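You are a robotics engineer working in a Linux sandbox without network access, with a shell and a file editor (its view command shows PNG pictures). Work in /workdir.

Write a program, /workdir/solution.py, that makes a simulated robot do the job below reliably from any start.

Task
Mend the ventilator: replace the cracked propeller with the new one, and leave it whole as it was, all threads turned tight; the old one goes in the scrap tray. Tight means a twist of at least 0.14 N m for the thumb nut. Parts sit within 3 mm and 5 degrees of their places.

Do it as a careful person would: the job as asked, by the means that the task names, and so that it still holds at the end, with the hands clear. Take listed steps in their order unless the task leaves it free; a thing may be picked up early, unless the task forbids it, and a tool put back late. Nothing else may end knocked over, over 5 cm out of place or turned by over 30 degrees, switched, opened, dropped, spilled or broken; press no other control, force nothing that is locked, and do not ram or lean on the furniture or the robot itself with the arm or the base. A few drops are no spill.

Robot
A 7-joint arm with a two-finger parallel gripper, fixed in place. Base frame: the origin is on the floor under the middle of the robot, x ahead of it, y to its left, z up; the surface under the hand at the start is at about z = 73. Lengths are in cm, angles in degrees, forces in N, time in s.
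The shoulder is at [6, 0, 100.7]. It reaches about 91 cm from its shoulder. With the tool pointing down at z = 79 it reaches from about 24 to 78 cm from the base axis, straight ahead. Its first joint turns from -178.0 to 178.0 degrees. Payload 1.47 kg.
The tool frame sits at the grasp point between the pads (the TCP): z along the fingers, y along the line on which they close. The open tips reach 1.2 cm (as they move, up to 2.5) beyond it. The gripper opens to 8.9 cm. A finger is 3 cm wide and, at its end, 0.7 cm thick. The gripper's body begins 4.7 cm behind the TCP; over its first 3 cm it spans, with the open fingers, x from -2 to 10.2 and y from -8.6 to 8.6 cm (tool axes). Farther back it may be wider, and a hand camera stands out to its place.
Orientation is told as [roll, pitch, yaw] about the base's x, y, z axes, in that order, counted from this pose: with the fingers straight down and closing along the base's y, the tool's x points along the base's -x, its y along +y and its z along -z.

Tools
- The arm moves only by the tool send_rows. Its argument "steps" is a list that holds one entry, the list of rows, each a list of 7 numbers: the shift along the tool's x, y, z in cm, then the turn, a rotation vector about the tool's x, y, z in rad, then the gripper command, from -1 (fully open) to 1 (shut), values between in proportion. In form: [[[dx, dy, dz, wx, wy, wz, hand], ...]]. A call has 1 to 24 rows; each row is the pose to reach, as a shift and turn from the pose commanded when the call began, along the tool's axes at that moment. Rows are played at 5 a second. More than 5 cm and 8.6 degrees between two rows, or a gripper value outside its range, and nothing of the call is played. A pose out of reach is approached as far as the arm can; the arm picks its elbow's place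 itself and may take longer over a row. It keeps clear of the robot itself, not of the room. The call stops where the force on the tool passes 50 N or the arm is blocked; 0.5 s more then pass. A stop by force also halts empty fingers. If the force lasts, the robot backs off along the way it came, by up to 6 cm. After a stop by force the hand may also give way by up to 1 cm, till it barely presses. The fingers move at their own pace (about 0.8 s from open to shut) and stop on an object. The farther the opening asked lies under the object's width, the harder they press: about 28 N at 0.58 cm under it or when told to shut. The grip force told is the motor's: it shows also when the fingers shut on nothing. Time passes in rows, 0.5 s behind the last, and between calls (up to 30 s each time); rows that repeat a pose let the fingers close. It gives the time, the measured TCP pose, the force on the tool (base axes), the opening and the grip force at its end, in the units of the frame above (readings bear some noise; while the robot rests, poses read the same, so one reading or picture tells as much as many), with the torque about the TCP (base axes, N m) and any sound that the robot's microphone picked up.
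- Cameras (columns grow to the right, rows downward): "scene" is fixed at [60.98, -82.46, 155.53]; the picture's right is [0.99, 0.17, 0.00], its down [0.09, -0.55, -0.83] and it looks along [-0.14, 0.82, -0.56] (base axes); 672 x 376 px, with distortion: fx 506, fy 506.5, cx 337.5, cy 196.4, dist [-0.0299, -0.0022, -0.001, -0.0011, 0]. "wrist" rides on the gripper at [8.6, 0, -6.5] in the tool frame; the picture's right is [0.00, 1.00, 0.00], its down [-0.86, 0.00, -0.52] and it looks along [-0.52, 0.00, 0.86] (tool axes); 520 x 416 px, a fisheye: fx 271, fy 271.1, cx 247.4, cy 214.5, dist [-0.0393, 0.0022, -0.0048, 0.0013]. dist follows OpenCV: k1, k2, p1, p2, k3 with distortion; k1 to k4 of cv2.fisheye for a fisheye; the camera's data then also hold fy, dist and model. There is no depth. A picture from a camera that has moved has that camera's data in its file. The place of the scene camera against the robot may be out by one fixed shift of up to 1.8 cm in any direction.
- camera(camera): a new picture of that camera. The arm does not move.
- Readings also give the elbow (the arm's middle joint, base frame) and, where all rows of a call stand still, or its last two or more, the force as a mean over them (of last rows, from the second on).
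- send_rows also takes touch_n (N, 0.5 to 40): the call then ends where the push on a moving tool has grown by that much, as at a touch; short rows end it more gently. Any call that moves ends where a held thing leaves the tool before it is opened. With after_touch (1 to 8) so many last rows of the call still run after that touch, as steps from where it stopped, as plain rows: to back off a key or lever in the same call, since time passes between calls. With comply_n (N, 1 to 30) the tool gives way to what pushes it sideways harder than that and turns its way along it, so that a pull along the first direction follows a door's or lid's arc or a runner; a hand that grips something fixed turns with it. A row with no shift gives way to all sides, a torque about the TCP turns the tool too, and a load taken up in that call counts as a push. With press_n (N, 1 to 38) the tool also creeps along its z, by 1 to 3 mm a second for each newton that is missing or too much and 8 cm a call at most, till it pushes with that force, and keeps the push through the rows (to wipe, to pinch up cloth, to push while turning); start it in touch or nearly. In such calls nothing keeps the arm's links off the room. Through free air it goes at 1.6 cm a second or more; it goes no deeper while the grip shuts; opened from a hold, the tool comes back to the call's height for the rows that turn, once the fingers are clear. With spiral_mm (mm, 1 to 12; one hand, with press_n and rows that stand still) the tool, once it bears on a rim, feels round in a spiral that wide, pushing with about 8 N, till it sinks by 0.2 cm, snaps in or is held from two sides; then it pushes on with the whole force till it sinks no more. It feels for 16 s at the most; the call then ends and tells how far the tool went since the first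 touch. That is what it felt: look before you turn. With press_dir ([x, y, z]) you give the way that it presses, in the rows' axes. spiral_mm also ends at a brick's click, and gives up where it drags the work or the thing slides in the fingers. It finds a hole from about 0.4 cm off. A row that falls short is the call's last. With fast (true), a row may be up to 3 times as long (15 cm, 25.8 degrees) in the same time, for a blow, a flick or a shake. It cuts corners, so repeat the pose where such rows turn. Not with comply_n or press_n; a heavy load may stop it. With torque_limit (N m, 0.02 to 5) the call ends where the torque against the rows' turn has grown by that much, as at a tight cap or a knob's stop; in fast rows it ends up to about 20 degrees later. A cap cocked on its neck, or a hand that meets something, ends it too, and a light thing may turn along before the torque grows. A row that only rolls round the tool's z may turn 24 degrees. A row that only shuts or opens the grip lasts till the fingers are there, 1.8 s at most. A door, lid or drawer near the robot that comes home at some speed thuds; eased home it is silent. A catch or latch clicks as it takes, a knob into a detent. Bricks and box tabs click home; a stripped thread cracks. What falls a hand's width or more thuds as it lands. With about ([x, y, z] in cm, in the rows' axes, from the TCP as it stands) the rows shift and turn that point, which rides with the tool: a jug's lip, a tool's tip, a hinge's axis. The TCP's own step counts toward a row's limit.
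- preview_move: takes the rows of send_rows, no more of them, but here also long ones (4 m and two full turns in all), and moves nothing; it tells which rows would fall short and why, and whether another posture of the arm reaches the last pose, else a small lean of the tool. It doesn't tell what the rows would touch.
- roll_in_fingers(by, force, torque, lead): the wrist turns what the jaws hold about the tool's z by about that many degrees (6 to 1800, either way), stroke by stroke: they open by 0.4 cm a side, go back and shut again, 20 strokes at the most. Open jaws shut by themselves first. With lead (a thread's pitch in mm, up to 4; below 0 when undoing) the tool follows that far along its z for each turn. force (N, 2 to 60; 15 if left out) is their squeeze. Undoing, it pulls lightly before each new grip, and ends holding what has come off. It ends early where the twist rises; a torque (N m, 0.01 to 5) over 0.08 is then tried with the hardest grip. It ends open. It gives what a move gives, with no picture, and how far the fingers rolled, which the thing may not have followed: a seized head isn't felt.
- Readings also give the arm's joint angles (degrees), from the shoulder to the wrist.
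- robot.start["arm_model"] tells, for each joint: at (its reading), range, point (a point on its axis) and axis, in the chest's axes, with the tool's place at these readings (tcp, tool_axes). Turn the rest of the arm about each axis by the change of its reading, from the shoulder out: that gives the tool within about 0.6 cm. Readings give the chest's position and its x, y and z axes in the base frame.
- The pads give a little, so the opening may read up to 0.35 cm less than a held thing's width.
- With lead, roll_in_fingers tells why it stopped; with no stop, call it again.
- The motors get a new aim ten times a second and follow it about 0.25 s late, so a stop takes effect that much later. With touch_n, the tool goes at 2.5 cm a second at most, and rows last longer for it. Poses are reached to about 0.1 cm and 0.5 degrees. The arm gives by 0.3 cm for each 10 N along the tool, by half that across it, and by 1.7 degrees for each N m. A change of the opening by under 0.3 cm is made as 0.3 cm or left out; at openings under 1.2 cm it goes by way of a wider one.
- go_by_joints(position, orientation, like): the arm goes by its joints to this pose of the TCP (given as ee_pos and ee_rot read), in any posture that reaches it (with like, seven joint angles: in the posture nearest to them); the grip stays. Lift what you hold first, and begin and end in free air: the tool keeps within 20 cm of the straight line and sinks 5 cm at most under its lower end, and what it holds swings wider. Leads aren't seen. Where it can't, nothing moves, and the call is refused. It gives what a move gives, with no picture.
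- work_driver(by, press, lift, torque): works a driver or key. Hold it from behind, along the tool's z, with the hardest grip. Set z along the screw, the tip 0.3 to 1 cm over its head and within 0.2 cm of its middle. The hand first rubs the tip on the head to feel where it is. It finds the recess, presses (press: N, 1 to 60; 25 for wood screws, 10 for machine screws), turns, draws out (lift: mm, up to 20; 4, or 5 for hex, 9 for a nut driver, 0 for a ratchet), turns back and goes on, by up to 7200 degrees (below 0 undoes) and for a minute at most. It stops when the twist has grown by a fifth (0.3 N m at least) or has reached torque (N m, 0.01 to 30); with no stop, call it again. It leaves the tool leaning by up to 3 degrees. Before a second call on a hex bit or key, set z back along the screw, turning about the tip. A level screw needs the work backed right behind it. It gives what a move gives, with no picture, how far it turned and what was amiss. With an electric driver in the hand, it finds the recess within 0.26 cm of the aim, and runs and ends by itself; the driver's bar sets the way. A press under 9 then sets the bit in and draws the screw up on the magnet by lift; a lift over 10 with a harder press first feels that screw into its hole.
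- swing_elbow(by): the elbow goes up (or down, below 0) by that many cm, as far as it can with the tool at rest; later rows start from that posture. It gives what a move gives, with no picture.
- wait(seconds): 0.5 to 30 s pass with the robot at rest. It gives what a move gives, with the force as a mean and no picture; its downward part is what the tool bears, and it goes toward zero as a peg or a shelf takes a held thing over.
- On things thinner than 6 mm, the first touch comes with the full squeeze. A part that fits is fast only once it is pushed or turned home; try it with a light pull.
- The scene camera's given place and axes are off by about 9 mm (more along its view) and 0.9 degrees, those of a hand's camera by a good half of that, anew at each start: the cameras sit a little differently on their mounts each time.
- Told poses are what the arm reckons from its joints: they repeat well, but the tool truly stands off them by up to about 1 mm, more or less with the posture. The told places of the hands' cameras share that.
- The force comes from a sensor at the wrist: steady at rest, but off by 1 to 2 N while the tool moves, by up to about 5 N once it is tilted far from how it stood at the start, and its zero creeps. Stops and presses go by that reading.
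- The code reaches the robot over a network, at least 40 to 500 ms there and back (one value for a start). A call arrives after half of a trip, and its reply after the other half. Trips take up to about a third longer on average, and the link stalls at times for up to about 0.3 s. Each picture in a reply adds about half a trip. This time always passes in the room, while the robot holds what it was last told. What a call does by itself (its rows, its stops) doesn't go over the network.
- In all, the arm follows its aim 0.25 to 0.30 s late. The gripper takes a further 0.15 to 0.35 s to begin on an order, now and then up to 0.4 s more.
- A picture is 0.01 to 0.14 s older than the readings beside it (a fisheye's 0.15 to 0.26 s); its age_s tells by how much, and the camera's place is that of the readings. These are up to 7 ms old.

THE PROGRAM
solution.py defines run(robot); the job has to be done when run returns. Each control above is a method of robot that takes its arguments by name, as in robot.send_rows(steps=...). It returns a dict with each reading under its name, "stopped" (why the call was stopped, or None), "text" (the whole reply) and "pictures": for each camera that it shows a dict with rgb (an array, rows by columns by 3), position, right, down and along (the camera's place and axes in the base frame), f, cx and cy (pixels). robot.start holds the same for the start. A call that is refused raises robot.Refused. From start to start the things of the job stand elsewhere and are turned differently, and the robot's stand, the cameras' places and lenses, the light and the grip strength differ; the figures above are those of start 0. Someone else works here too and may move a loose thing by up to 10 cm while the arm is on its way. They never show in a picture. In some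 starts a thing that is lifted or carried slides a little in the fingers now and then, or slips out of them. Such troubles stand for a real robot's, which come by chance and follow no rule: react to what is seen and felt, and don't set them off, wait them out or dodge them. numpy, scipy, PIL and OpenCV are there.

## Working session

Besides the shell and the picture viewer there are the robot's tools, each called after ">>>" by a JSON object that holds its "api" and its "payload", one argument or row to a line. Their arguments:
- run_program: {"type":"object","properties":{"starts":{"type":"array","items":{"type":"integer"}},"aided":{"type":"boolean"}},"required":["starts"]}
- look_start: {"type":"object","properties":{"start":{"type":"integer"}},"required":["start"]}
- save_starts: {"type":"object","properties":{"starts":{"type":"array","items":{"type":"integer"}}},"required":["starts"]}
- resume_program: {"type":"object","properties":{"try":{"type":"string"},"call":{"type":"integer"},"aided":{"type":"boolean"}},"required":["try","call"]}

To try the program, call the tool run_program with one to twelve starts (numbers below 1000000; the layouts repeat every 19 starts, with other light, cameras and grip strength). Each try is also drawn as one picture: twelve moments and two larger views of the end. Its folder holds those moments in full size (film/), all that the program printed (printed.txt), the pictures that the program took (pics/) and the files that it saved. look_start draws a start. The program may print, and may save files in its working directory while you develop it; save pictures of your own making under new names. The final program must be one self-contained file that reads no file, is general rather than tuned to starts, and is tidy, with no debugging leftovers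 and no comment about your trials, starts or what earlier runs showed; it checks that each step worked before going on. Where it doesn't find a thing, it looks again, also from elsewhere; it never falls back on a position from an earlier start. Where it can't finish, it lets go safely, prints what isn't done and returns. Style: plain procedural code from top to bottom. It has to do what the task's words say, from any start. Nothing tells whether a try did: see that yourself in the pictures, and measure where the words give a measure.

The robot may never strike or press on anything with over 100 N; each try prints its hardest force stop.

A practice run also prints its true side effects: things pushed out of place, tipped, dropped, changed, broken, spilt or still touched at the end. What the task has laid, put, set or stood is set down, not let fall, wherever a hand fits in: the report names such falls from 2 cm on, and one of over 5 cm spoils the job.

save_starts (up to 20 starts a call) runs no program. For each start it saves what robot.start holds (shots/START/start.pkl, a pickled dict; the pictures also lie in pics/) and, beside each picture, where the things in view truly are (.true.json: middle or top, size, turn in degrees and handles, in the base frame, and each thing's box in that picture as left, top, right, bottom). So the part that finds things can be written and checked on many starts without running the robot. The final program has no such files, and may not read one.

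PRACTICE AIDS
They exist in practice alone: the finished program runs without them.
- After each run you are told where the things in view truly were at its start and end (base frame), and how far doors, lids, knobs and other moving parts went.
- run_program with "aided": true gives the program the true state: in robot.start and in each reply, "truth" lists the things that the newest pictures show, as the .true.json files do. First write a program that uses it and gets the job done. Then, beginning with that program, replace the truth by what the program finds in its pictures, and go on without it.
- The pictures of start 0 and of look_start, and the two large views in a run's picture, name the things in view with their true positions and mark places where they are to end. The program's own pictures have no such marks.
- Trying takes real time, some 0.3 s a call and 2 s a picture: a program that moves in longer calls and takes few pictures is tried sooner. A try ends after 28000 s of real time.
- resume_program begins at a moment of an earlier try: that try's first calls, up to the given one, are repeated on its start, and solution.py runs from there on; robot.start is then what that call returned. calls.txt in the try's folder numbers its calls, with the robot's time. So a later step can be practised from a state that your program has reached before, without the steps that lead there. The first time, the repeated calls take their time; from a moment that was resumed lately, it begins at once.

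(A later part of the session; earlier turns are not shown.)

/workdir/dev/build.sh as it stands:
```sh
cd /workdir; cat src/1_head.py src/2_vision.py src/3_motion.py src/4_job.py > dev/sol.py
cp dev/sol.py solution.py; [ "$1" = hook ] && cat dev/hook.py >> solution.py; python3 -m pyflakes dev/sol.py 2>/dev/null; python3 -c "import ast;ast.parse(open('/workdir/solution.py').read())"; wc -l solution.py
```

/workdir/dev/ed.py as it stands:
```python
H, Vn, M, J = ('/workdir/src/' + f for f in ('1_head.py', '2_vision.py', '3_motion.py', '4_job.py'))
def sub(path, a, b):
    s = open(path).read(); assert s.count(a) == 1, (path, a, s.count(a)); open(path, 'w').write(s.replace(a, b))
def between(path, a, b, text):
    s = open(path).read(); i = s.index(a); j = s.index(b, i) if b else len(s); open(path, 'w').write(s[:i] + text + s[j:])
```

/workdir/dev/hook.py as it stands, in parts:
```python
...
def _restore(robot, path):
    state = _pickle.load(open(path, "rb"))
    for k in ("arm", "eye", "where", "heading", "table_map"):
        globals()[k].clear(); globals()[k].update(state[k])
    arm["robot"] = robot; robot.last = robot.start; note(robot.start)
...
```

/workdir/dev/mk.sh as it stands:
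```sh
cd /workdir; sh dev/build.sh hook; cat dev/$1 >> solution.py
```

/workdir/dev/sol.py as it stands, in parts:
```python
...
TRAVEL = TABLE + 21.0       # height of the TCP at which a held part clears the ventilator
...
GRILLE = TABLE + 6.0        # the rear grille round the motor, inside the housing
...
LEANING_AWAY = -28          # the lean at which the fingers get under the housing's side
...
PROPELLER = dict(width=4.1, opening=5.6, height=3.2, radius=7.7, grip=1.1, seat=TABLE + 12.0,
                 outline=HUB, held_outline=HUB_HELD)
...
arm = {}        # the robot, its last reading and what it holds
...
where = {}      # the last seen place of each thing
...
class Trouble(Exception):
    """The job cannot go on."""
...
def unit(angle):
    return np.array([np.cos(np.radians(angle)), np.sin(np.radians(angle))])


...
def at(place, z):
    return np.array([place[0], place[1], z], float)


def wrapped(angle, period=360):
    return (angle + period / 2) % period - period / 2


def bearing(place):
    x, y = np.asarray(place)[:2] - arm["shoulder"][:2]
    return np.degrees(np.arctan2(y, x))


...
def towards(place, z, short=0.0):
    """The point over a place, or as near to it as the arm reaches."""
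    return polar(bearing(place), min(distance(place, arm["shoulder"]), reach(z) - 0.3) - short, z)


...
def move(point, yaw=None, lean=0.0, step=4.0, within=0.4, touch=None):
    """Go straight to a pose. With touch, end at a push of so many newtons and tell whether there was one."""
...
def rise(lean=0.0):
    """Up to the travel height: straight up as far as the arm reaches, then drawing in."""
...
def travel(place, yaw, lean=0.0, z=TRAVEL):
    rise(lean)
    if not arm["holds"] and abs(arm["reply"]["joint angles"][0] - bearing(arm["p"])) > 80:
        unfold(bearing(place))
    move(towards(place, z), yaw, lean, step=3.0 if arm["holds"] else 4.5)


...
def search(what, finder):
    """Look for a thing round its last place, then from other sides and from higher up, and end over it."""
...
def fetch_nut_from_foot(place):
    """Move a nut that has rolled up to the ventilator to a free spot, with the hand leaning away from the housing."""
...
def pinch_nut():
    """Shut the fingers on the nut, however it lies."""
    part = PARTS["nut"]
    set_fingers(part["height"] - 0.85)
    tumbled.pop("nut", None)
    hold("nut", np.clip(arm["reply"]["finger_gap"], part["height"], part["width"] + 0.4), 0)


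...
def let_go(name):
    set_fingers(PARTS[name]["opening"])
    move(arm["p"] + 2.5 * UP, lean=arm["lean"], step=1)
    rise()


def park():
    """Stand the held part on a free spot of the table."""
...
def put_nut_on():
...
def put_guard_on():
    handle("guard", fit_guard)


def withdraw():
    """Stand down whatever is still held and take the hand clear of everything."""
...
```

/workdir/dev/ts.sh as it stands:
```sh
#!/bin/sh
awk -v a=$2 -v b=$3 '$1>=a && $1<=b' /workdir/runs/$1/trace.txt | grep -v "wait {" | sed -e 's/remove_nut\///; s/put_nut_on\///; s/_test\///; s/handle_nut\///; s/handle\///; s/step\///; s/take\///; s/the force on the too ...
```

View /workdir/pics/a.png

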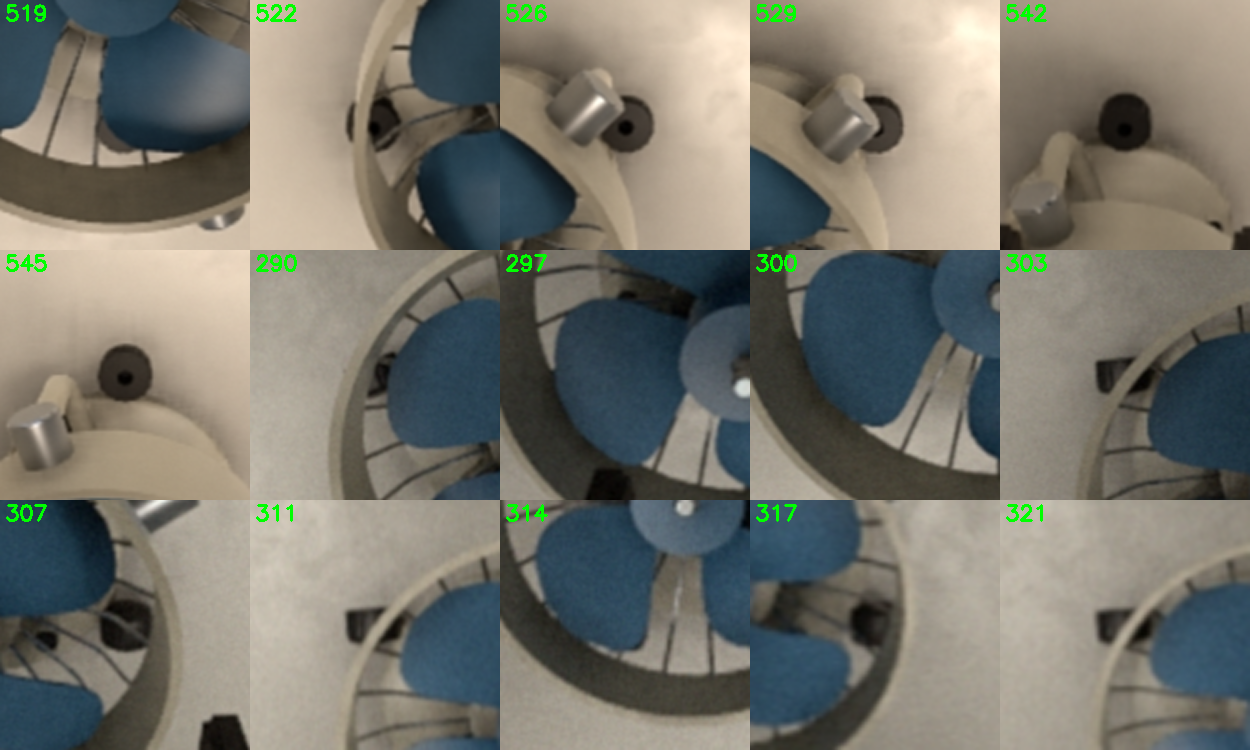

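```bash
cd /workdir/dev; cat > e76.py <<'EOF'
from ed import *
between(J, 'def search(what, finder):', '        for _ in range(3):\n            place = finder', '''def search(what, finder):
    """Look for a thing round its last place, then from other sides and from higher up, and end over it.
    The nut is also sought round the ventilator's foot, which the housing hides from above."""
    present = np.clip(arm["yaw"] - bearing(where[what]), -340, -20)
    over = [(present, 0), (-20, 0), (-200, 0), (-20, 10), (-110, 10), (-200, 16), (-20, 18)]
    beside = [(-30, 0), (-120, 0), (-240, 0), (-330, 0)] if what == "nut" else []
    for number, (turn, height) in enumerate(over + beside):
        spot = where[what] if number < len(over) else where["housing"][:2] - 8 * unit(bearing(where["housing"]) + turn)
        yaw = bearing(spot) + turn
        if number or np.linalg.norm(towards(spot, TRAVEL) - arm["p"]) > 2:
            travel(spot, yaw, z=TRAVEL + height)
''')
between(J, 'def fetch_nut_from_foot(place):', 'def pinch_nut():', '''def fetch_nut_from_foot(place):
    """Move a nut that has rolled up to the ventilator to a free spot. The hand leans away from the housing,
    feels its way past the yoke and keeps out of the space behind the ventilator."""
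    x, y = (place - where["housing"])[:2]
    for swing in (0, 25, -25):
        side = wrapped(np.degrees(np.arctan2(y, x)) + swing - bearing(place))
        yaw = bearing(place) - 180 + np.copysign(np.clip(abs(side), 40, 158), side)
        grip = place + at(-max(10.2 - np.hypot(x, y), 0.5) * unit(yaw), 1.0)
        clear = grip + at(-4.5 * unit(yaw), 6)
        travel(clear, yaw)
        if move(clear, yaw, LEANING_AWAY, step=0.5, touch=4):
            continue
        move(grip, yaw, LEANING_AWAY, step=0.3, touch=3)
        try:
            if arm["p"][2] < grip[2] + 0.5:
                pinch_nut()
        finally:
            move(clear, yaw, LEANING_AWAY, step=1)
        if arm["holds"]:
            rise()
            return park()
    raise Trouble("there is no room for the hand beside the nut")


''')
EOF
python3 e76.py; cat > drv7.py <<'EOF'
def _test(robot):
    _restore(robot, open("/workdir/dev/cur.txt").read().strip() + "/state_put_new_propeller_on.pkl")
    arm.update(hand=-0.08, holds=None)
    where["new propeller"] = at(where["housing"], PROPELLER["seat"])
    where["nut"] = at(arm["p"], GRILLE)
    let_go("nut")
    try:
        put_nut_on(); print("nut on")
        put_guard_on(); print("guard on")
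    except Trouble as e: print("Trouble", e)
    withdraw()
EOF
cd ..; sh dev/mk.sh drv7.py; echo /workdir/runs/065_start155 > dev/cur.txt; sed -n 505,512p runs/065_start155/calls.txt; awk 'length>120' dev/sol.py
```

```text
1296 solution.py
505 978.1 s send_rows
506 980.0 s send_rows
507 982.6 s wait
508 982.7 s camera
509 983.0 s camera
510 984.5 s send_rows
511 985.9 s send_rows
512 986.8 s send_rows
```

>>> {"api": "resume_program", "payload": {
  "try": "065_start155",
  "call": 509,
  "aided": true
}}

```text
start 155: the program ran to its end; ended at 1525 s after 229 calls; force stops 0; side effects: none; picture: runs/066_start155/film.png
truly, at the start (base frame, cm): ventilator middle [53.8, 32.5, 79.6], turned -40.0 degrees; new propeller middle [66.9, 12.0, 74.6], turned 20.0 degrees; thumb nut middle [53.8, 32.5, 86.1], turned -40.0 degrees; wire guard middle [53.8, 32.5, 87.5], turned -40.0 degrees; cracked propeller middle [53.8, 32.5, 83.4], turned -40.0 degrees; scrap top [32.5, 49.3, 73.4], turned -12.0 degrees; scrap tray middle [32.5, 49.3, 74.2], turned -12.0 degrees
truly, at the end (base frame, cm): ventilator middle [53.7, 32.5, 79.6], turned -42.0 degrees; new propeller middle [53.7, 32.5, 83.4], turned -49.0 degrees; thumb nut middle [53.7, 32.5, 86.1], turned -128.0 degrees; wire guard middle [53.7, 32.5, 87.5], turned -40.0 degrees; cracked propeller middle [32.6, 49.4, 75.0], turned 33.0 degrees; scrap top [32.5, 49.3, 73.4], turned -12.0 degrees; scrap tray middle [32.5, 49.3, 74.2], turned -12.0 degrees
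nut on
guard on
```

```bash
cd /workdir; sh dev/ts.sh 066_start155 1 75 170 | grep -v CAM; echo /workdir/runs/065_start145 > dev/cur.txt
```

```text
1 let_go/set_fingers/stay  {n: 1, d: [0.0, 0.0, 0.0]} -> [56.35, 24.08, 93.91] [0.0, -0.2, -15.6] F[0.64, 0.44, -0.43] g4.75 j-136.2 
2 let_go/move  {n: 4, d: [-0.01, 0.0, -2.5]} -> [56.36, 24.07, 96.47] [0.0, -0.2, -15.6] F[0.6, 0.3, -0.6] g4.72 j-136.4 
3 approach/set_fingers/stay  {n: 1, d: [0.0, 0.0, 0.0]} -> [56.36, 24.07, 96.44] [0.0, -0.2, -15.6] F[0.53, 0.26, -0.54] g4.72 j-136.4 
4 approach/travel/move  {n: 8, d: [0.02, 0.01, 2.44]} -> [56.37, 24.15, 94.05] [-0.2, 0.2, -65.1] F[0.4, 0.2, -0.4] g4.75 j-88.9 
5 approach/locate_housing/search/travel/move  {n: 3, d: [8.74, 1.15, 0.08]} -> [53.63, 32.54, 93.93] [-0.2, -0.1, -64.7] F[0.7, 0.4, -0.5] g4.75 j-79.4 
8 approach/locate/search/travel/move  {n: 3, d: [-8.76, -1.15, -0.05]} -> [56.35, 24.06, 94.0] [-0.1, -0.1, -64.7] F[0.5, 0.4, -0.5] g4.75 j-88.9 
11 approach/locate/search/travel/move  {n: 10, d: [-0.0, 0.01, -0.0]} -> [56.43, 24.09, 94.05] [0.1, 0.0, 5.2] F[0.3, 0.3, -0.5] g4.75 j-156.7 
14 approach/locate/search/travel/move  {n: 21, d: [0.07, 0.01, 0.04]} -> [56.27, 24.1, 93.96] [-0.1, 0.1, -154.5] F[0.7, 0.4, -0.2] g4.75 j-1.7 
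15 approach/locate/search/travel/move  {n: 4, d: [0.06, 0.05, -0.04]} -> [56.36, 24.13, 93.97] [-0.1, 0.0, -174.4] F[0.6, 0.3, -0.4] g4.75 j17.7 
18 approach/locate/search/travel/move  {n: 21, d: [-0.01, 0.02, -8.91]} -> [56.35, 24.05, 102.89] [-0.2, -0.2, -14.5] F[0.7, 0.3, -0.3] g4.75 j-137.9 
19 approach/locate/search/travel/move  {n: 4, d: [0.0, 0.03, -1.11]} -> [56.37, 24.12, 104.05] [0.1, -0.1, 5.5] F[0.3, 0.6, -0.4] g4.75 j-158.4 
22 approach/locate/search/travel/move  {n: 12, d: [0.03, -0.03, 0.03]} -> [56.35, 24.07, 104.01] [0.0, 0.1, -84.5] F[0.4, 0.4, -0.4] g4.75 j-69.9 
25 approach/locate/search/travel/move  {n: 12, d: [0.01, 0.0, -5.99]} -> [56.31, 24.11, 109.99] [0.2, -0.1, -174.5] F[0.5, 0.6, -0.5] g4.75 j18.7 
28 approach/locate/search/travel/move  {n: 21, d: [0.04, 0.04, -1.79]} -> [56.4, 24.06, 111.73] [0.1, -0.2, -14.4] F[0.6, 0.5, -0.5] g4.72 j-138.4 
29 approach/locate/search/travel/move  {n: 4, d: [0.05, 0.01, -0.27]} -> [56.29, 24.09, 112.01] [-0.1, 0.0, 5.6] F[0.7, 0.5, -0.3] g4.75 j-157.9 
32 approach/locate/search/travel/move  {n: 6, d: [9.66, 8.88, 17.99]} -> [45.79, 31.98, 94.08] [0.1, 0.3, 8.8] F[0.8, 0.4, -0.4] g4.75 j-147.9 
35 approach/locate/search/travel/move  {n: 12, d: [-8.61, 7.35, 0.05]} -> [53.24, 40.55, 94.07] [0.1, 0.1, -79.5] F[0.8, 0.0, -0.4] g4.75 j-58.6 
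38 approach/locate/search/travel/move  {n: 18, d: [-12.69, 5.54, 0.02]} -> [60.95, 29.16, 94.05] [0.0, 0.0, 147.7] F[0.6, 0.6, -0.4] g4.72 j54.5 
41 approach/locate/search/travel/move  {n: 3, d: [0.18, 5.07, 0.06]} -> [58.47, 24.7, 93.92] [0.0, 0.1, 147.8] F[0.3, 0.4, -0.3] g4.75 j51.4 
44 approach/fetch_nut_from_foot/travel/move  {n: 5, d: [4.94, 2.55, -0.1]} -> [61.33, 19.92, 94.09] [0.0, 0.0, 121.0] F[0.3, 0.5, -0.4] g4.75 j71.1 
45 approach/fetch_nut_from_foot/move  {touch_n: 4, n: 23, d: [-0.02, -0.0, 11.0]} -> [61.28, 20.0, 83.03] [-0.1, -28.0, 120.9] F[1.0, 0.6, 0.0] g4.72 j50.7 
46 approach/fetch_nut_from_foot/move  {touch_n: 4, n: 3, d: [0.5, -0.0, 0.79]} -> [61.32, 19.89, 82.12] [-0.1, -28.0, 121.0] F[1.3, 0.5, -0.1] g4.72 j50.1 
47 approach/fetch_nut_from_foot/move  {touch_n: 3, n: 23, d: [-1.04, -0.02, 6.52]} -> [59.96, 22.18, 78.41] [0.0, -28.0, 120.9] F[1.3, -0.7, -0.9] g4.72 j49.6 stopped in 
48 approach/fetch_nut_from_foot/move  {n: 6, d: [0.58, -0.02, -4.49]} -> [61.3, 19.98, 82.14] [0.4, -28.0, 120.6] F[0.8, 0.5, 0.0] g4.72 j50.8 
49 approach/fetch_nut_from_foot/travel/rise/move  {n: 6, d: [-5.57, 0.07, -10.47]} -> [61.25, 19.94, 94.11] [-0.3, -0.2, 120.6] F[0.6, 0.2, -0.5] g4.75 j72.0 
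50 approach/fetch_nut_from_foot/travel/move  {n: 5, d: [-0.51, -2.46, 0.12]} -> [63.12, 21.74, 93.9] [0.3, 0.0, 146.0] F[0.1, 0.4, -0.6] g4.75 j49.0 
51 approach/fetch_nut_from_foot/move  {touch_n: 4, n: 23, d: [0.05, 0.03, 11.0]} -> [63.12, 21.64, 82.9] [-0.2, -27.6, 146.0] F[0.7, 1.0, -0.2] g4.75 j39.2 
52 approach/fetch_nut_from_foot/move  {touch_n: 4, n: 3, d: [0.37, 0.01, 0.71]} -> [63.14, 21.66, 82.12] [0.2, -28.4, 145.8] F[0.6, 0.9, -0.1] g4.75 j39.3 
53 approach/fetch_nut_from_foot/move  {touch_n: 3, n: 23, d: [-0.97, 0.01, 6.53]} -> [62.27, 22.17, 80.62] [0.1, -28.2, 145.6] F[1.5, 0.6, -0.5] g4.75 j38.7 stopped in ro
54 approach/fetch_nut_from_foot/move  {n: 3, d: [0.18, -0.03, -1.78]} -> [63.09, 21.69, 82.15] [0.1, -28.2, 145.7] F[0.5, 0.9, -0.2] g4.72 j39.4 
55 approach/fetch_nut_from_foot/travel/rise/move  {n: 6, d: [-5.6, 0.02, -10.44]} -> [62.99, 21.72, 94.05] [-0.3, 0.1, 146.1] F[0.4, 0.3, -0.4] g4.75 j49.2 
56 approach/fetch_nut_from_foot/travel/move  {n: 8, d: [-1.91, 4.36, 0.02]} -> [58.97, 19.12, 93.92] [-0.3, 0.2, 95.6] F[0.5, 0.3, -0.5] g4.75 j97.7 
57 approach/fetch_nut_from_foot/move  {touch_n: 4, n: 23, d: [-0.08, 0.05, 11.0]} -> [58.97, 19.13, 82.99] [0.2, -28.1, 95.8] F[1.4, 0.4, -0.4] g4.75 j64.9 
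58 approach/fetch_nut_from_foot/move  {touch_n: 4, n: 3, d: [0.39, -0.01, 0.8]} -> [58.97, 19.19, 82.09] [0.2, -28.1, 95.8] F[1.2, 0.2, -0.1] g4.72 j63.6 
59 approach/fetch_nut_from_foot/move  {touch_n: 3, n: 23, d: [-0.99, -0.03, 6.52]} -> [58.62, 23.12, 76.75] [0.1, -27.6, 95.9] F[1.4, 0.3, -0.1] g4.75 j62.6 
60 approach/fetch_nut_from_foot/move  {touch_n: 3, n: 4, d: [-0.17, 0.04, 0.82]} -> [58.57, 23.47, 76.33] [-0.3, -28.3, 95.5] F[0.9, -0.3, 0.3] g4.75 j61.8 stopped in row
61 approach/fetch_nut_from_foot/pinch_nut/set_fingers/stay  {n: 1, d: [0.0, 0.0, 0.0]} -> [58.56, 23.47, 76.34] [-0.3, -28.3, 95.6] F[1.23, 0.09, 0.15] g3.0 j61.7 
62 approach/fetch_nut_from_foot/move  {n: 9, d: [1.08, -0.03, -7.12]} -> [58.95, 19.19, 82.04] [0.1, -28.1, 95.8] F[1.2, 0.2, -0.2] g3.0 j63.7 
63 approach/fetch_nut_from_foot/rise/move  {n: 6, d: [-5.63, 0.02, -10.55]} -> [58.96, 19.14, 94.06] [0.0, 0.2, 95.5] F[0.6, 0.2, -0.5] g3.0 j97.8 
64 approach/fetch_nut_from_foot/park/set_down/travel/move  {n: 21, d: [9.22, -0.97, 0.08]} -> [60.85, 10.12, 93.97] [0.2, 0.2, -104.3] F[0.4, 0.2, -0.6] g3.0 j-67.5 
65 approach/fetch_nut_from_foot/park/set_down/travel/move  {n: 8, d: [-2.66, 1.22, -0.04]} -> [61.36, 7.26, 93.98] [-0.1, 0.0, -55.0] F[0.4, 0.1, -0.7] g3.0 j-118.3 
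66 approach/fetch_nut_from_foot/park/set_down/move  {n: 6, d: [-0.03, 0.03, 13.53]} -> [61.38, 7.25, 80.43] [0.0, 0.0, -55.1] F[0.3, 0.4, -0.5] g3.0 j-118.5 
67 approach/fetch_nut_from_foot/park/set_down/move  {touch_n: 2.5, n: 7, d: [-0.01, -0.01, 2.98]} -> [61.38, 7.2, 77.51] [0.0, 0.0, -55.1] F[0.5, 0.3, -0.3] g3.0 j-119.6 
68 approach/fetch_nut_from_foot/park/set_down/move  {touch_n: 2.5, n: 15, d: [0.03, 0.02, 2.76]} -> [61.38, 7.2, 76.92] [-0.1, 0.0, -55.1] F[0.6, 0.2, 0.0] g3.0 j-119.5 s
69 approach/fetch_nut_from_foot/park/set_down/move  {touch_n: 2.5, n: 12, d: [0.03, 0.03, 2.17]} -> [61.37, 7.2, 76.92] [-0.1, 0.0, -55.1] F[0.5, 0.2, -0.3] g3.0 j-119.5 
70 approach/fetch_nut_from_foot/park/set_down/move  {touch_n: 2.5, n: 12, d: [0.03, 0.04, 2.17]} -> [61.37, 7.2, 76.92] [-0.1, 0.0, -55.1] F[0.3, 0.1, 0.0] g3.0 j-119.5 s
71 fetch_nut_from_foot/park/set_down/let_go/set_fingers/stay  {n: 1, d: [0.0, 0.0, 0.0]} -> [61.37, 7.2, 76.92] [-0.1, 0.0, -55.1] F[0.49, 0.19, -0.44] g4.8 j-119.5 
72 approach/fetch_nut_from_foot/park/set_down/let_go/move  {n: 4, d: [-0.0, -0.0, -2.5]} -> [61.34, 7.19, 79.47] [0.1, -0.1, -54.6] F[0.3, 0.3, -0.5] g4.8 j-119.7 
73 fetch_nut_from_foot/park/set_down/let_go/rise/move  {n: 7, d: [-0.03, 0.03, -14.53]} -> [61.34, 7.13, 93.96] [0.1, -0.1, -54.6] F[0.4, 0.3, -0.6] g4.8 j-118.7 
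74 approach/travel/move  {n: 2, d: [0.07, 0.1, -0.04]} -> [61.4, 7.28, 94.03] [0.1, -0.1, -55.1] F[0.5, 0.3, -0.5] g4.8 j-118.1 
```

>>> {"api": "resume_program", "payload": {
  "try": "065_start145",
  "call": 290,
  "aided": true
}}

```text
start 145: the program ran to its end; ended at 1069 s after 177 calls; force stops 0; side effects: none; picture: runs/067_start145/film.png
truly, at the start (base frame, cm): ventilator middle [44.2, 35.0, 79.6], turned -40.0 degrees; new propeller middle [60.1, 13.1, 74.6], turned 92.0 degrees; thumb nut middle [44.2, 35.0, 86.1], turned -40.0 degrees; wire guard middle [44.2, 35.0, 87.5], turned -40.0 degrees; cracked propeller middle [44.2, 35.0, 83.4], turned -40.0 degrees; scrap top [25.5, 52.1, 73.4], turned -47.0 degrees
truly, at the end (base frame, cm): ventilator middle [44.2, 35.0, 79.6], turned -40.0 degrees; new propeller middle [44.2, 35.0, 83.4], turned 44.0 degrees; thumb nut middle [44.2, 35.0, 86.1], turned 99.0 degrees; wire guard middle [44.2, 35.0, 87.5], turned -40.0 degrees; cracked propeller middle [25.6, 52.2, 75.0], turned 43.0 degrees; scrap top [25.5, 52.1, 73.4], turned -47.0 degrees; scrap tray middle [25.5, 52.1, 74.2], turned -47.0 degrees
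nut on
guard on
```

```bash
cd /workdir; sh dev/ts.sh 065_start141 240 424 200 | grep -E "thud|squeeze|pinch|left|TOUCH|let_go/set|locate/search/look" | cut -c1-200
```

```text
240 squeeze/set_fingers/stay  {n: 1, d: [0.0, 0.0, 0.0]} -> [61.6, 17.69, 75.98] [0.1, -0.2, -39.8] F[1.25, -0.25, -0.24] g2.95 j-120.9 
245 there_and_back/park/set_down/move  {n: 2, d: [-0.01, 0.05, 5.42]} -> [61.56, 17.65, 88.6] [-0.1, -0.1, -40.0] F[1.4, -0.1, -0.7] g4.45 j-121.5 heard: thud
248 let_go/set_fingers/stay  {n: 1, d: [0.0, 0.0, 0.0]} -> [61.57, 17.65, 88.61] [-0.1, -0.1, -40.0] F[1.37, -0.08, -0.64] g4.75 j-121.5 
254 approach/locate/search/look CAM thumb [63.8, 20.4, 74.0] -28.0 0
257 approach/locate/search/look CAM thumb [63.8, 20.4, 74.0] -28.0 0
269 squeeze/set_fingers/stay  {n: 1, d: [0.0, 0.0, 0.0]} -> [63.93, 20.36, 75.93] [-0.1, -0.2, -35.0] F[1.02, -0.83, -0.37] g2.95 j-123.8 
271 rise/move  {n: 8, d: [-0.06, -0.03, -16.54]} -> [63.93, 20.37, 85.45] [-0.4, 0.0, -35.0] F[1.0, -0.4, -0.6] g2.09 j-123.8 stopped in row 4: the held thing left the tool; the commanded pose is now 
272 let_go/set_fingers/stay  {n: 1, d: [0.0, 0.0, 0.0]} -> [63.96, 20.37, 85.48] [-0.4, 0.0, -35.0] F[1.09, -0.22, -0.9] g4.75 j-123.9 
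278 approach/locate/search/look CAM thumb [62.0, 15.2, 74.0] -38.0 180
281 approach/locate/search/look CAM thumb [62.0, 15.2, 74.0] -38.0 180
293 squeeze/set_fingers/stay  {n: 1, d: [0.0, 0.0, 0.0]} -> [61.98, 15.23, 75.95] [0.2, 0.2, -44.9] F[1.57, -0.3, -0.15] g2.95 j-119.0 
299 park/set_down/move  {touch_n: 2.5, n: 15, d: [-2.46, 0.01, 1.19]} -> [61.5, 17.67, 75.52] [0.4, 65.1, -162.0] F[1.3, -0.2, 0.5] g2.95 j-15.3 stopped in row 13: TOUCH
300 park/set_down/let_go/set_fingers/stay  {n: 1, d: [0.0, 0.0, 0.0]} -> [61.5, 17.67, 75.52] [0.4, 65.1, -162.0] F[1.38, -0.33, -0.01] g4.75 j-15.3 
309 approach/locate/search/look CAM thumb [62.2, 18.0, 74.5] -74.0 90
325 approach/locate/search/look CAM thumb [62.2, 18.0, 74.5] -74.0 90
337 squeeze/set_fingers/stay  {n: 1, d: [0.0, 0.0, 0.0]} -> [62.26, 18.01, 75.92] [0.0, -0.1, -159.8] F[1.7, -0.18, -0.4] g2.95 j-12.6 
343 park/set_down/move  {touch_n: 2.5, n: 15, d: [-2.43, -0.03, 1.17]} -> [61.59, 17.6, 75.45] [0.1, 65.2, -162.3] F[1.3, -0.2, 0.1] g2.95 j-21.6 stopped in row 13: TOUCH
344 park/set_down/let_go/set_fingers/stay  {n: 1, d: [0.0, 0.0, 0.0]} -> [61.59, 17.61, 75.44] [0.1, 65.2, -162.3] F[1.26, -0.06, -0.27] g4.75 j-21.6 
353 approach/locate/search/look CAM thumb [62.3, 17.3, 74.0] 33.0 0
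365 squeeze/set_fingers/stay  {n: 1, d: [0.0, 0.0, 0.0]} -> [62.28, 17.27, 75.95] [0.2, -0.1, -45.1] F[1.45, -0.07, -0.03] g2.95 j-121.8 
371 there_and_back/park/set_down/move  {touch_n: 2.5, n: 7, d: [0.01, 0.06, 2.94]} -> [61.51, 17.7, 77.54] [0.0, 0.3, -39.9] F[1.8, -0.4, 0.9] g1.87 j-125.9 stopped in row 7: the held thing left the t
372 let_go/set_fingers/stay  {n: 1, d: [0.0, 0.0, 0.0]} -> [61.51, 17.7, 77.53] [0.0, 0.3, -39.9] F[1.71, -0.33, 0.02] g4.75 j-125.9 
378 approach/locate/search/look CAM thumb [61.8, 17.5, 74.0] 38.0 0
390 squeeze/set_fingers/stay  {n: 1, d: [0.0, 0.0, 0.0]} -> [61.9, 17.46, 75.89] [0.4, 0.3, -45.1] F[1.44, 0.02, -0.04] g2.95 j-120.9 
392 rise/move  {n: 8, d: [0.0, -0.06, -16.56]} -> [61.75, 17.48, 86.62] [-0.2, 0.0, -45.1] F[1.7, -0.5, 0.0] g2.09 j-119.9 stopped in row 4: the held thing left the tool; the commanded pose is now the
393 let_go/set_fingers/stay  {n: 1, d: [0.0, 0.0, 0.0]} -> [61.77, 17.49, 86.65] [-0.2, 0.0, -45.1] F[1.53, -0.37, 0.0] g4.75 j-119.9 
399 approach/locate/search/look CAM thumb [63.7, 19.5, 74.0] 16.0 0
402 approach/locate/search/look CAM thumb [63.7, 19.5, 74.0] 16.0 0
414 squeeze/set_fingers/stay  {n: 1, d: [0.0, 0.0, 0.0]} -> [63.65, 19.51, 75.96] [-0.1, 0.0, -40.4] F[1.63, -0.11, -0.01] g3.01 j-123.3 
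421 there_and_back/park/set_down/move  {touch_n: 2.5, n: 15, d: [0.0, 0.03, 2.68]} -> [61.6, 17.63, 75.95] [0.0, 0.0, -40.0] F[1.7, -0.2, 0.3] g3.01 j-124.7 stopped in row 11: TOUCH
422 park/set_down/let_go/set_fingers/stay  {n: 1, d: [0.0, 0.0, 0.0]} -> [61.6, 17.62, 75.94] [0.0, 0.0, -40.0] F[1.73, -0.24, -0.14] g4.81 j-124.8 
```

```bash
cd /workdir; sh dev/build.sh; awk 'length>120' solution.py; grep -nE "open\(|pickle|truth|_test" solution.py; cp solution.py old/final_068.py; rm -rf old/src_068; cp -r src old/src_068
```

```text
1246 solution.py
```

>>> {"api": "run_program", "payload": {
  "starts": [224,225,226,227,228,229,230,231,232,233,234,235]
}}

```text
start 224: the program ran to its end; ended at 708 s after 264 calls; force stops 0; side effects: none; picture: runs/068_start224/film.png
truly, at the start (base frame, cm): ventilator middle [43.9, 36.0, 79.6], turned -46.0 degrees; new propeller middle [55.3, 11.1, 74.6], turned -117.0 degrees; thumb nut middle [43.9, 36.0, 86.1], turned -46.0 degrees; wire guard middle [43.9, 36.0, 87.5], turned -46.0 degrees; cracked propeller middle [43.9, 36.0, 83.4], turned -46.0 degrees; scrap top [21.9, 46.7, 73.4], turned -48.0 degrees
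truly, at the end (base frame, cm): ventilator middle [43.9, 36.0, 79.6], turned -46.0 degrees; new propeller middle [43.9, 36.0, 83.4], turned -143.0 degrees; thumb nut middle [43.9, 36.0, 86.1], turned -164.0 degrees; wire guard middle [43.9, 36.0, 87.5], turned -46.0 degrees; cracked propeller middle [21.8, 46.9, 75.0], turned 45.0 degrees; scrap top [21.9, 46.7, 73.4], turned -48.0 degrees; scrap tray middle [21.9, 46.7, 74.2], turned -48.0 degrees
The ventilator is mended.

start 225: the program ran to its end; ended at 744 s after 257 calls; force stops 0; side effects: none; picture: runs/068_start225/film.png
truly, at the start (base frame, cm): ventilator middle [38.5, 39.5, 79.6], turned -57.0 degrees; new propeller middle [52.3, 19.0, 74.6], turned 126.0 degrees; thumb nut middle [38.5, 39.5, 86.1], turned -57.0 degrees; wire guard middle [38.5, 39.5, 87.5], turned -57.0 degrees; cracked propeller middle [38.5, 39.5, 83.4], turned -57.0 degrees; scrap top [22.9, 61.0, 73.4], turned -46.0 degrees; scrap tray middle [22.9, 61.0, 74.2], turned -46.0 degrees
truly, at the end (base frame, cm): ventilator middle [38.5, 39.5, 79.6], turned -57.0 degrees; new propeller middle [38.4, 39.5, 83.4], turned 115.0 degrees; thumb nut middle [38.5, 39.5, 86.1], turned 5.0 degrees; wire guard middle [38.5, 39.5, 87.5], turned -56.0 degrees; cracked propeller middle [22.9, 61.0, 75.0], turned -40.0 degrees; scrap top [22.9, 61.0, 73.4], turned -46.0 degrees
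The ventilator is mended.

start 226: the program ran to its end; ended at 797 s after 284 calls; force stops 0; side effects: none; picture: runs/068_start226/film.png
truly, at the start (base frame, cm): ventilator middle [52.3, 51.3, 79.6], turned -31.0 degrees; new propeller middle [74.7, 34.3, 74.6], turned 88.0 degrees; thumb nut middle [52.3, 51.3, 86.1], turned -31.0 degrees; wire guard middle [52.3, 51.3, 87.5], turned -31.0 degrees; cracked propeller middle [52.3, 51.3, 83.4], turned -31.0 degrees; scrap top [23.4, 57.9, 73.4], turned -52.0 degrees
truly, at the end (base frame, cm): ventilator middle [52.3, 51.3, 79.6], turned -31.0 degrees; new propeller middle [52.3, 51.3, 83.4], turned 52.0 degrees; thumb nut middle [52.3, 51.3, 86.1], turned -10.0 degrees; wire guard middle [52.3, 51.3, 87.5], turned -30.0 degrees; cracked propeller middle [23.4, 58.1, 75.0], turned 49.0 degrees; scrap top [23.4, 57.9, 73.4], turned -52.0 degrees
The ventilator is mended.

start 227: the program ran to its end; ended at 776 s after 261 calls; force stops 0; side effects: none; picture: runs/068_start227/film.png
truly, at the start (base frame, cm): ventilator middle [54.2, 47.9, 79.6], turned -33.0 degrees; new propeller middle [69.1, 24.6, 74.6], turned 38.0 degrees; thumb nut middle [54.2, 47.9, 86.1], turned -33.0 degrees; wire guard middle [54.2, 47.9, 87.5], turned -33.0 degrees; cracked propeller middle [54.2, 47.9, 83.4], turned -33.0 degrees; scrap top [28.3, 58.9, 73.4], turned -64.0 degrees; scrap tray middle [28.3, 58.9, 74.2], turned -64.0 degrees
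truly, at the end (base frame, cm): ventilator middle [54.2, 47.9, 79.6], turned -33.0 degrees; new propeller middle [54.2, 47.9, 83.4], turned 52.0 degrees; thumb nut middle [54.2, 47.9, 86.1], turned 30.0 degrees; wire guard middle [54.2, 47.9, 87.5], turned -33.0 degrees; cracked propeller middle [28.2, 59.0, 75.0], turned 43.0 degrees; scrap top [28.3, 58.9, 73.4], turned -64.0 degrees
The ventilator is mended.

start 228: the program ran to its end; ended at 808 s after 304 calls; force stops 0; side effects: none; picture: runs/068_start228/film.png
truly, at the start (base frame, cm): ventilator middle [51.2, 29.4, 79.6], turned -76.0 degrees; new propeller middle [70.1, 5.3, 74.6], turned 91.0 degrees; thumb nut middle [51.2, 29.4, 86.1], turned -76.0 degrees; wire guard middle [51.2, 29.4, 87.5], turned -76.0 degrees; cracked propeller middle [51.2, 29.4, 83.4], turned -76.0 degrees; scrap top [28.0, 53.3, 73.4], turned -55.0 degrees; scrap tray middle [28.0, 53.3, 74.2], turned -55.0 degrees; ventilator leaflet middle [63.0, 57.8, 86.3], turned -54.0 degrees
truly, at the end (base frame, cm): ventilator middle [51.2, 29.4, 79.6], turned -76.0 degrees; new propeller middle [51.2, 29.4, 83.4], turned 98.0 degrees; thumb nut middle [51.2, 29.4, 86.1], turned -24.0 degrees; wire guard middle [51.2, 29.4, 87.5], turned -76.0 degrees; cracked propeller middle [27.9, 53.5, 75.0], turned -46.0 degrees; scrap top [28.0, 53.3, 73.4], turned -55.0 degrees
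The ventilator is mended.

start 229: the program ran to its end; ended at 741 s after 287 calls; force stops 0; side effects: none; picture: runs/068_start229/film.png
truly, at the start (base frame, cm): ventilator middle [50.2, 24.9, 79.6], turned -47.0 degrees; new propeller middle [76.8, 13.0, 74.6], turned -132.0 degrees; thumb nut middle [50.2, 24.9, 86.1], turned -47.0 degrees; wire guard middle [50.2, 24.9, 87.5], turned -47.0 degrees; cracked propeller middle [50.2, 24.9, 83.4], turned -47.0 degrees; scrap top [25.2, 43.2, 73.4], turned -42.0 degrees
truly, at the end (base frame, cm): ventilator middle [50.2, 24.9, 79.6], turned -47.0 degrees; new propeller middle [50.2, 24.9, 83.4], turned -143.0 degrees; thumb nut middle [50.2, 24.9, 86.1], turned 13.0 degrees; wire guard middle [50.2, 24.9, 87.5], turned -46.0 degrees; cracked propeller middle [25.1, 43.3, 75.0], turned 39.0 degrees; scrap top [25.2, 43.2, 73.4], turned -42.0 degrees
The ventilator is mended.

start 230: the program ran to its end; ended at 704 s after 260 calls; force stops 0; side effects: none; picture: runs/068_start230/film.png
truly, at the start (base frame, cm): ventilator middle [43.2, 28.9, 79.6], turned -49.0 degrees; new propeller middle [68.7, 15.2, 74.6], turned -94.0 degrees; thumb nut middle [43.2, 28.9, 86.1], turned -49.0 degrees; wire guard middle [43.2, 28.9, 87.5], turned -49.0 degrees; cracked propeller middle [43.2, 28.9, 83.4], turned -49.0 degrees; scrap top [20.0, 43.8, 73.4], turned -52.0 degrees
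truly, at the end (base frame, cm): ventilator middle [43.1, 28.8, 79.6], turned -48.0 degrees; new propeller middle [43.1, 28.8, 83.4], turned -145.0 degrees; thumb nut middle [43.1, 28.8, 86.1], turned 16.0 degrees; wire guard middle [43.1, 28.8, 87.5], turned -48.0 degrees; cracked propeller middle [19.8, 43.8, 75.0], turned 43.0 degrees; scrap top [20.0, 43.8, 73.4], turned -52.0 degrees; scrap tray middle [20.0, 43.8, 74.2], turned -52.0 degrees
The ventilator is mended.

start 231: the program ran to its end; ended at 674 s after 256 calls; force stops 0; side effects: none; picture: runs/068_start231/film.png
truly, at the start (base frame, cm): ventilator middle [53.8, 32.5, 79.6], turned -40.0 degrees; new propeller middle [66.9, 12.0, 74.6], turned 20.0 degrees; thumb nut middle [53.8, 32.5, 86.1], turned -40.0 degrees; wire guard middle [53.8, 32.5, 87.5], turned -40.0 degrees; cracked propeller middle [53.8, 32.5, 83.4], turned -40.0 degrees; scrap top [32.5, 49.3, 73.4], turned -12.0 degrees; scrap tray middle [32.5, 49.3, 74.2], turned -12.0 degrees
truly, at the end (base frame, cm): ventilator middle [53.8, 32.5, 79.6], turned -40.0 degrees; new propeller middle [53.8, 32.5, 83.4], turned -46.0 degrees; thumb nut middle [53.8, 32.5, 86.1], turned 18.0 degrees; wire guard middle [53.8, 32.5, 87.5], turned -40.0 degrees; cracked propeller middle [32.5, 49.5, 75.0], turned 32.0 degrees; scrap top [32.5, 49.3, 73.4], turned -12.0 degrees; scrap tray middle [32.5, 49.3, 74.2], turned -12.0 degrees
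The ventilator is mended.

start 232: the program ran to its end; ended at 751 s after 256 calls; force stops 0; side effects: none; picture: runs/068_start232/film.png
truly, at the start (base frame, cm): ventilator middle [47.6, 36.7, 79.6], turned -71.0 degrees; new propeller middle [68.0, 16.3, 74.6], turned 124.0 degrees; thumb nut middle [47.6, 36.7, 86.1], turned -71.0 degrees; wire guard middle [47.6, 36.7, 87.5], turned -71.0 degrees; cracked propeller middle [47.6, 36.7, 83.4], turned -71.0 degrees; scrap top [23.9, 50.0, 73.4], turned -52.0 degrees; scrap tray middle [23.9, 50.0, 74.2], turned -52.0 degrees
truly, at the end (base frame, cm): ventilator middle [47.6, 36.7, 79.6], turned -71.0 degrees; new propeller middle [47.6, 36.7, 83.4], turned -169.0 degrees; thumb nut middle [47.6, 36.7, 86.1], turned -9.0 degrees; wire guard middle [47.6, 36.7, 87.5], turned -72.0 degrees; cracked propeller middle [23.8, 50.0, 75.0], turned -45.0 degrees; scrap top [23.9, 50.0, 73.4], turned -52.0 degrees; scrap tray middle [23.9, 50.0, 74.2], turned -52.0 degrees
The ventilator is mended.

start 233: the program ran to its end; ended at 798 s after 291 calls; force stops 0; side effects: none; picture: runs/068_start233/film.png
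truly, at the start (base frame, cm): ventilator middle [58.1, 41.6, 79.6], turned -47.0 degrees; new propeller middle [66.8, 8.7, 74.6], turned -34.0 degrees; thumb nut middle [58.1, 41.6, 86.1], turned -47.0 degrees; wire guard middle [58.1, 41.6, 87.5], turned -47.0 degrees; cracked propeller middle [58.1, 41.6, 83.4], turned -47.0 degrees; scrap top [28.5, 47.6, 73.4], turned -31.0 degrees; scrap tray middle [28.5, 47.6, 74.2], turned -31.0 degrees
truly, at the end (base frame, cm): ventilator middle [58.1, 41.6, 79.6], turned -47.0 degrees; new propeller middle [58.1, 41.6, 83.4], turned -59.0 degrees; thumb nut middle [58.1, 41.6, 86.1], turned 12.0 degrees; wire guard middle [58.1, 41.6, 87.5], turned -45.0 degrees; cracked propeller middle [28.4, 47.7, 75.0], turned 38.0 degrees; scrap top [28.5, 47.6, 73.4], turned -31.0 degrees; scrap tray middle [28.5, 47.6, 74.2], turned -31.0 degrees
The guard is not in the fingers; looking for it.
The ventilator is mended.

start 234: the program ran to its end; ended at 719 s after 259 calls; force stops 0; side effects: none; picture: runs/068_start234/film.png
truly, at the start (base frame, cm): ventilator middle [52.8, 39.4, 79.6], turned -41.0 degrees; new propeller middle [67.0, 20.1, 74.6], turned -141.0 degrees; thumb nut middle [52.8, 39.4, 86.1], turned -41.0 degrees; wire guard middle [52.8, 39.4, 87.5], turned -41.0 degrees; cracked propeller middle [52.8, 39.4, 83.4], turned -41.0 degrees; scrap top [30.5, 59.9, 73.4], turned -55.0 degrees; scrap tray middle [30.5, 59.9, 74.2], turned -55.0 degrees
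truly, at the end (base frame, cm): ventilator middle [52.8, 39.4, 79.6], turned -40.0 degrees; new propeller middle [52.8, 39.4, 83.4], turned -136.0 degrees; thumb nut middle [52.8, 39.4, 86.1], turned 24.0 degrees; wire guard middle [52.8, 39.4, 87.5], turned -41.0 degrees; cracked propeller middle [30.4, 60.1, 75.0], turned 43.0 degrees; scrap top [30.5, 59.9, 73.4], turned -55.0 degrees
The ventilator is mended.

start 235: the program ran to its end; ended at 762 s after 263 calls; force stops 0; side effects: none; picture: runs/068_start235/film.png
truly, at the start (base frame, cm): ventilator middle [46.3, 33.2, 79.6], turned -46.0 degrees; new propeller middle [55.4, 7.8, 74.6], turned -171.0 degrees; thumb nut middle [46.3, 33.2, 86.1], turned -46.0 degrees; wire guard middle [46.3, 33.2, 87.5], turned -46.0 degrees; cracked propeller middle [46.3, 33.2, 83.4], turned -46.0 degrees; scrap top [25.7, 47.9, 73.4], turned -23.0 degrees; scrap tray middle [25.7, 47.9, 74.2], turned -23.0 degrees
truly, at the end (base frame, cm): ventilator middle [46.2, 33.2, 79.6], turned -46.0 degrees; new propeller middle [46.2, 33.2, 83.4], turned 127.0 degrees; thumb nut middle [46.2, 33.2, 86.1], turned 16.0 degrees; wire guard middle [46.2, 33.2, 87.5], turned -45.0 degrees; cracked propeller middle [25.6, 47.9, 75.0], turned 44.0 degrees; scrap top [25.7, 47.9, 73.4], turned -23.0 degrees; scrap tray middle [25.7, 47.9, 74.2], turned -23.0 degrees
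The ventilator is mended.
```

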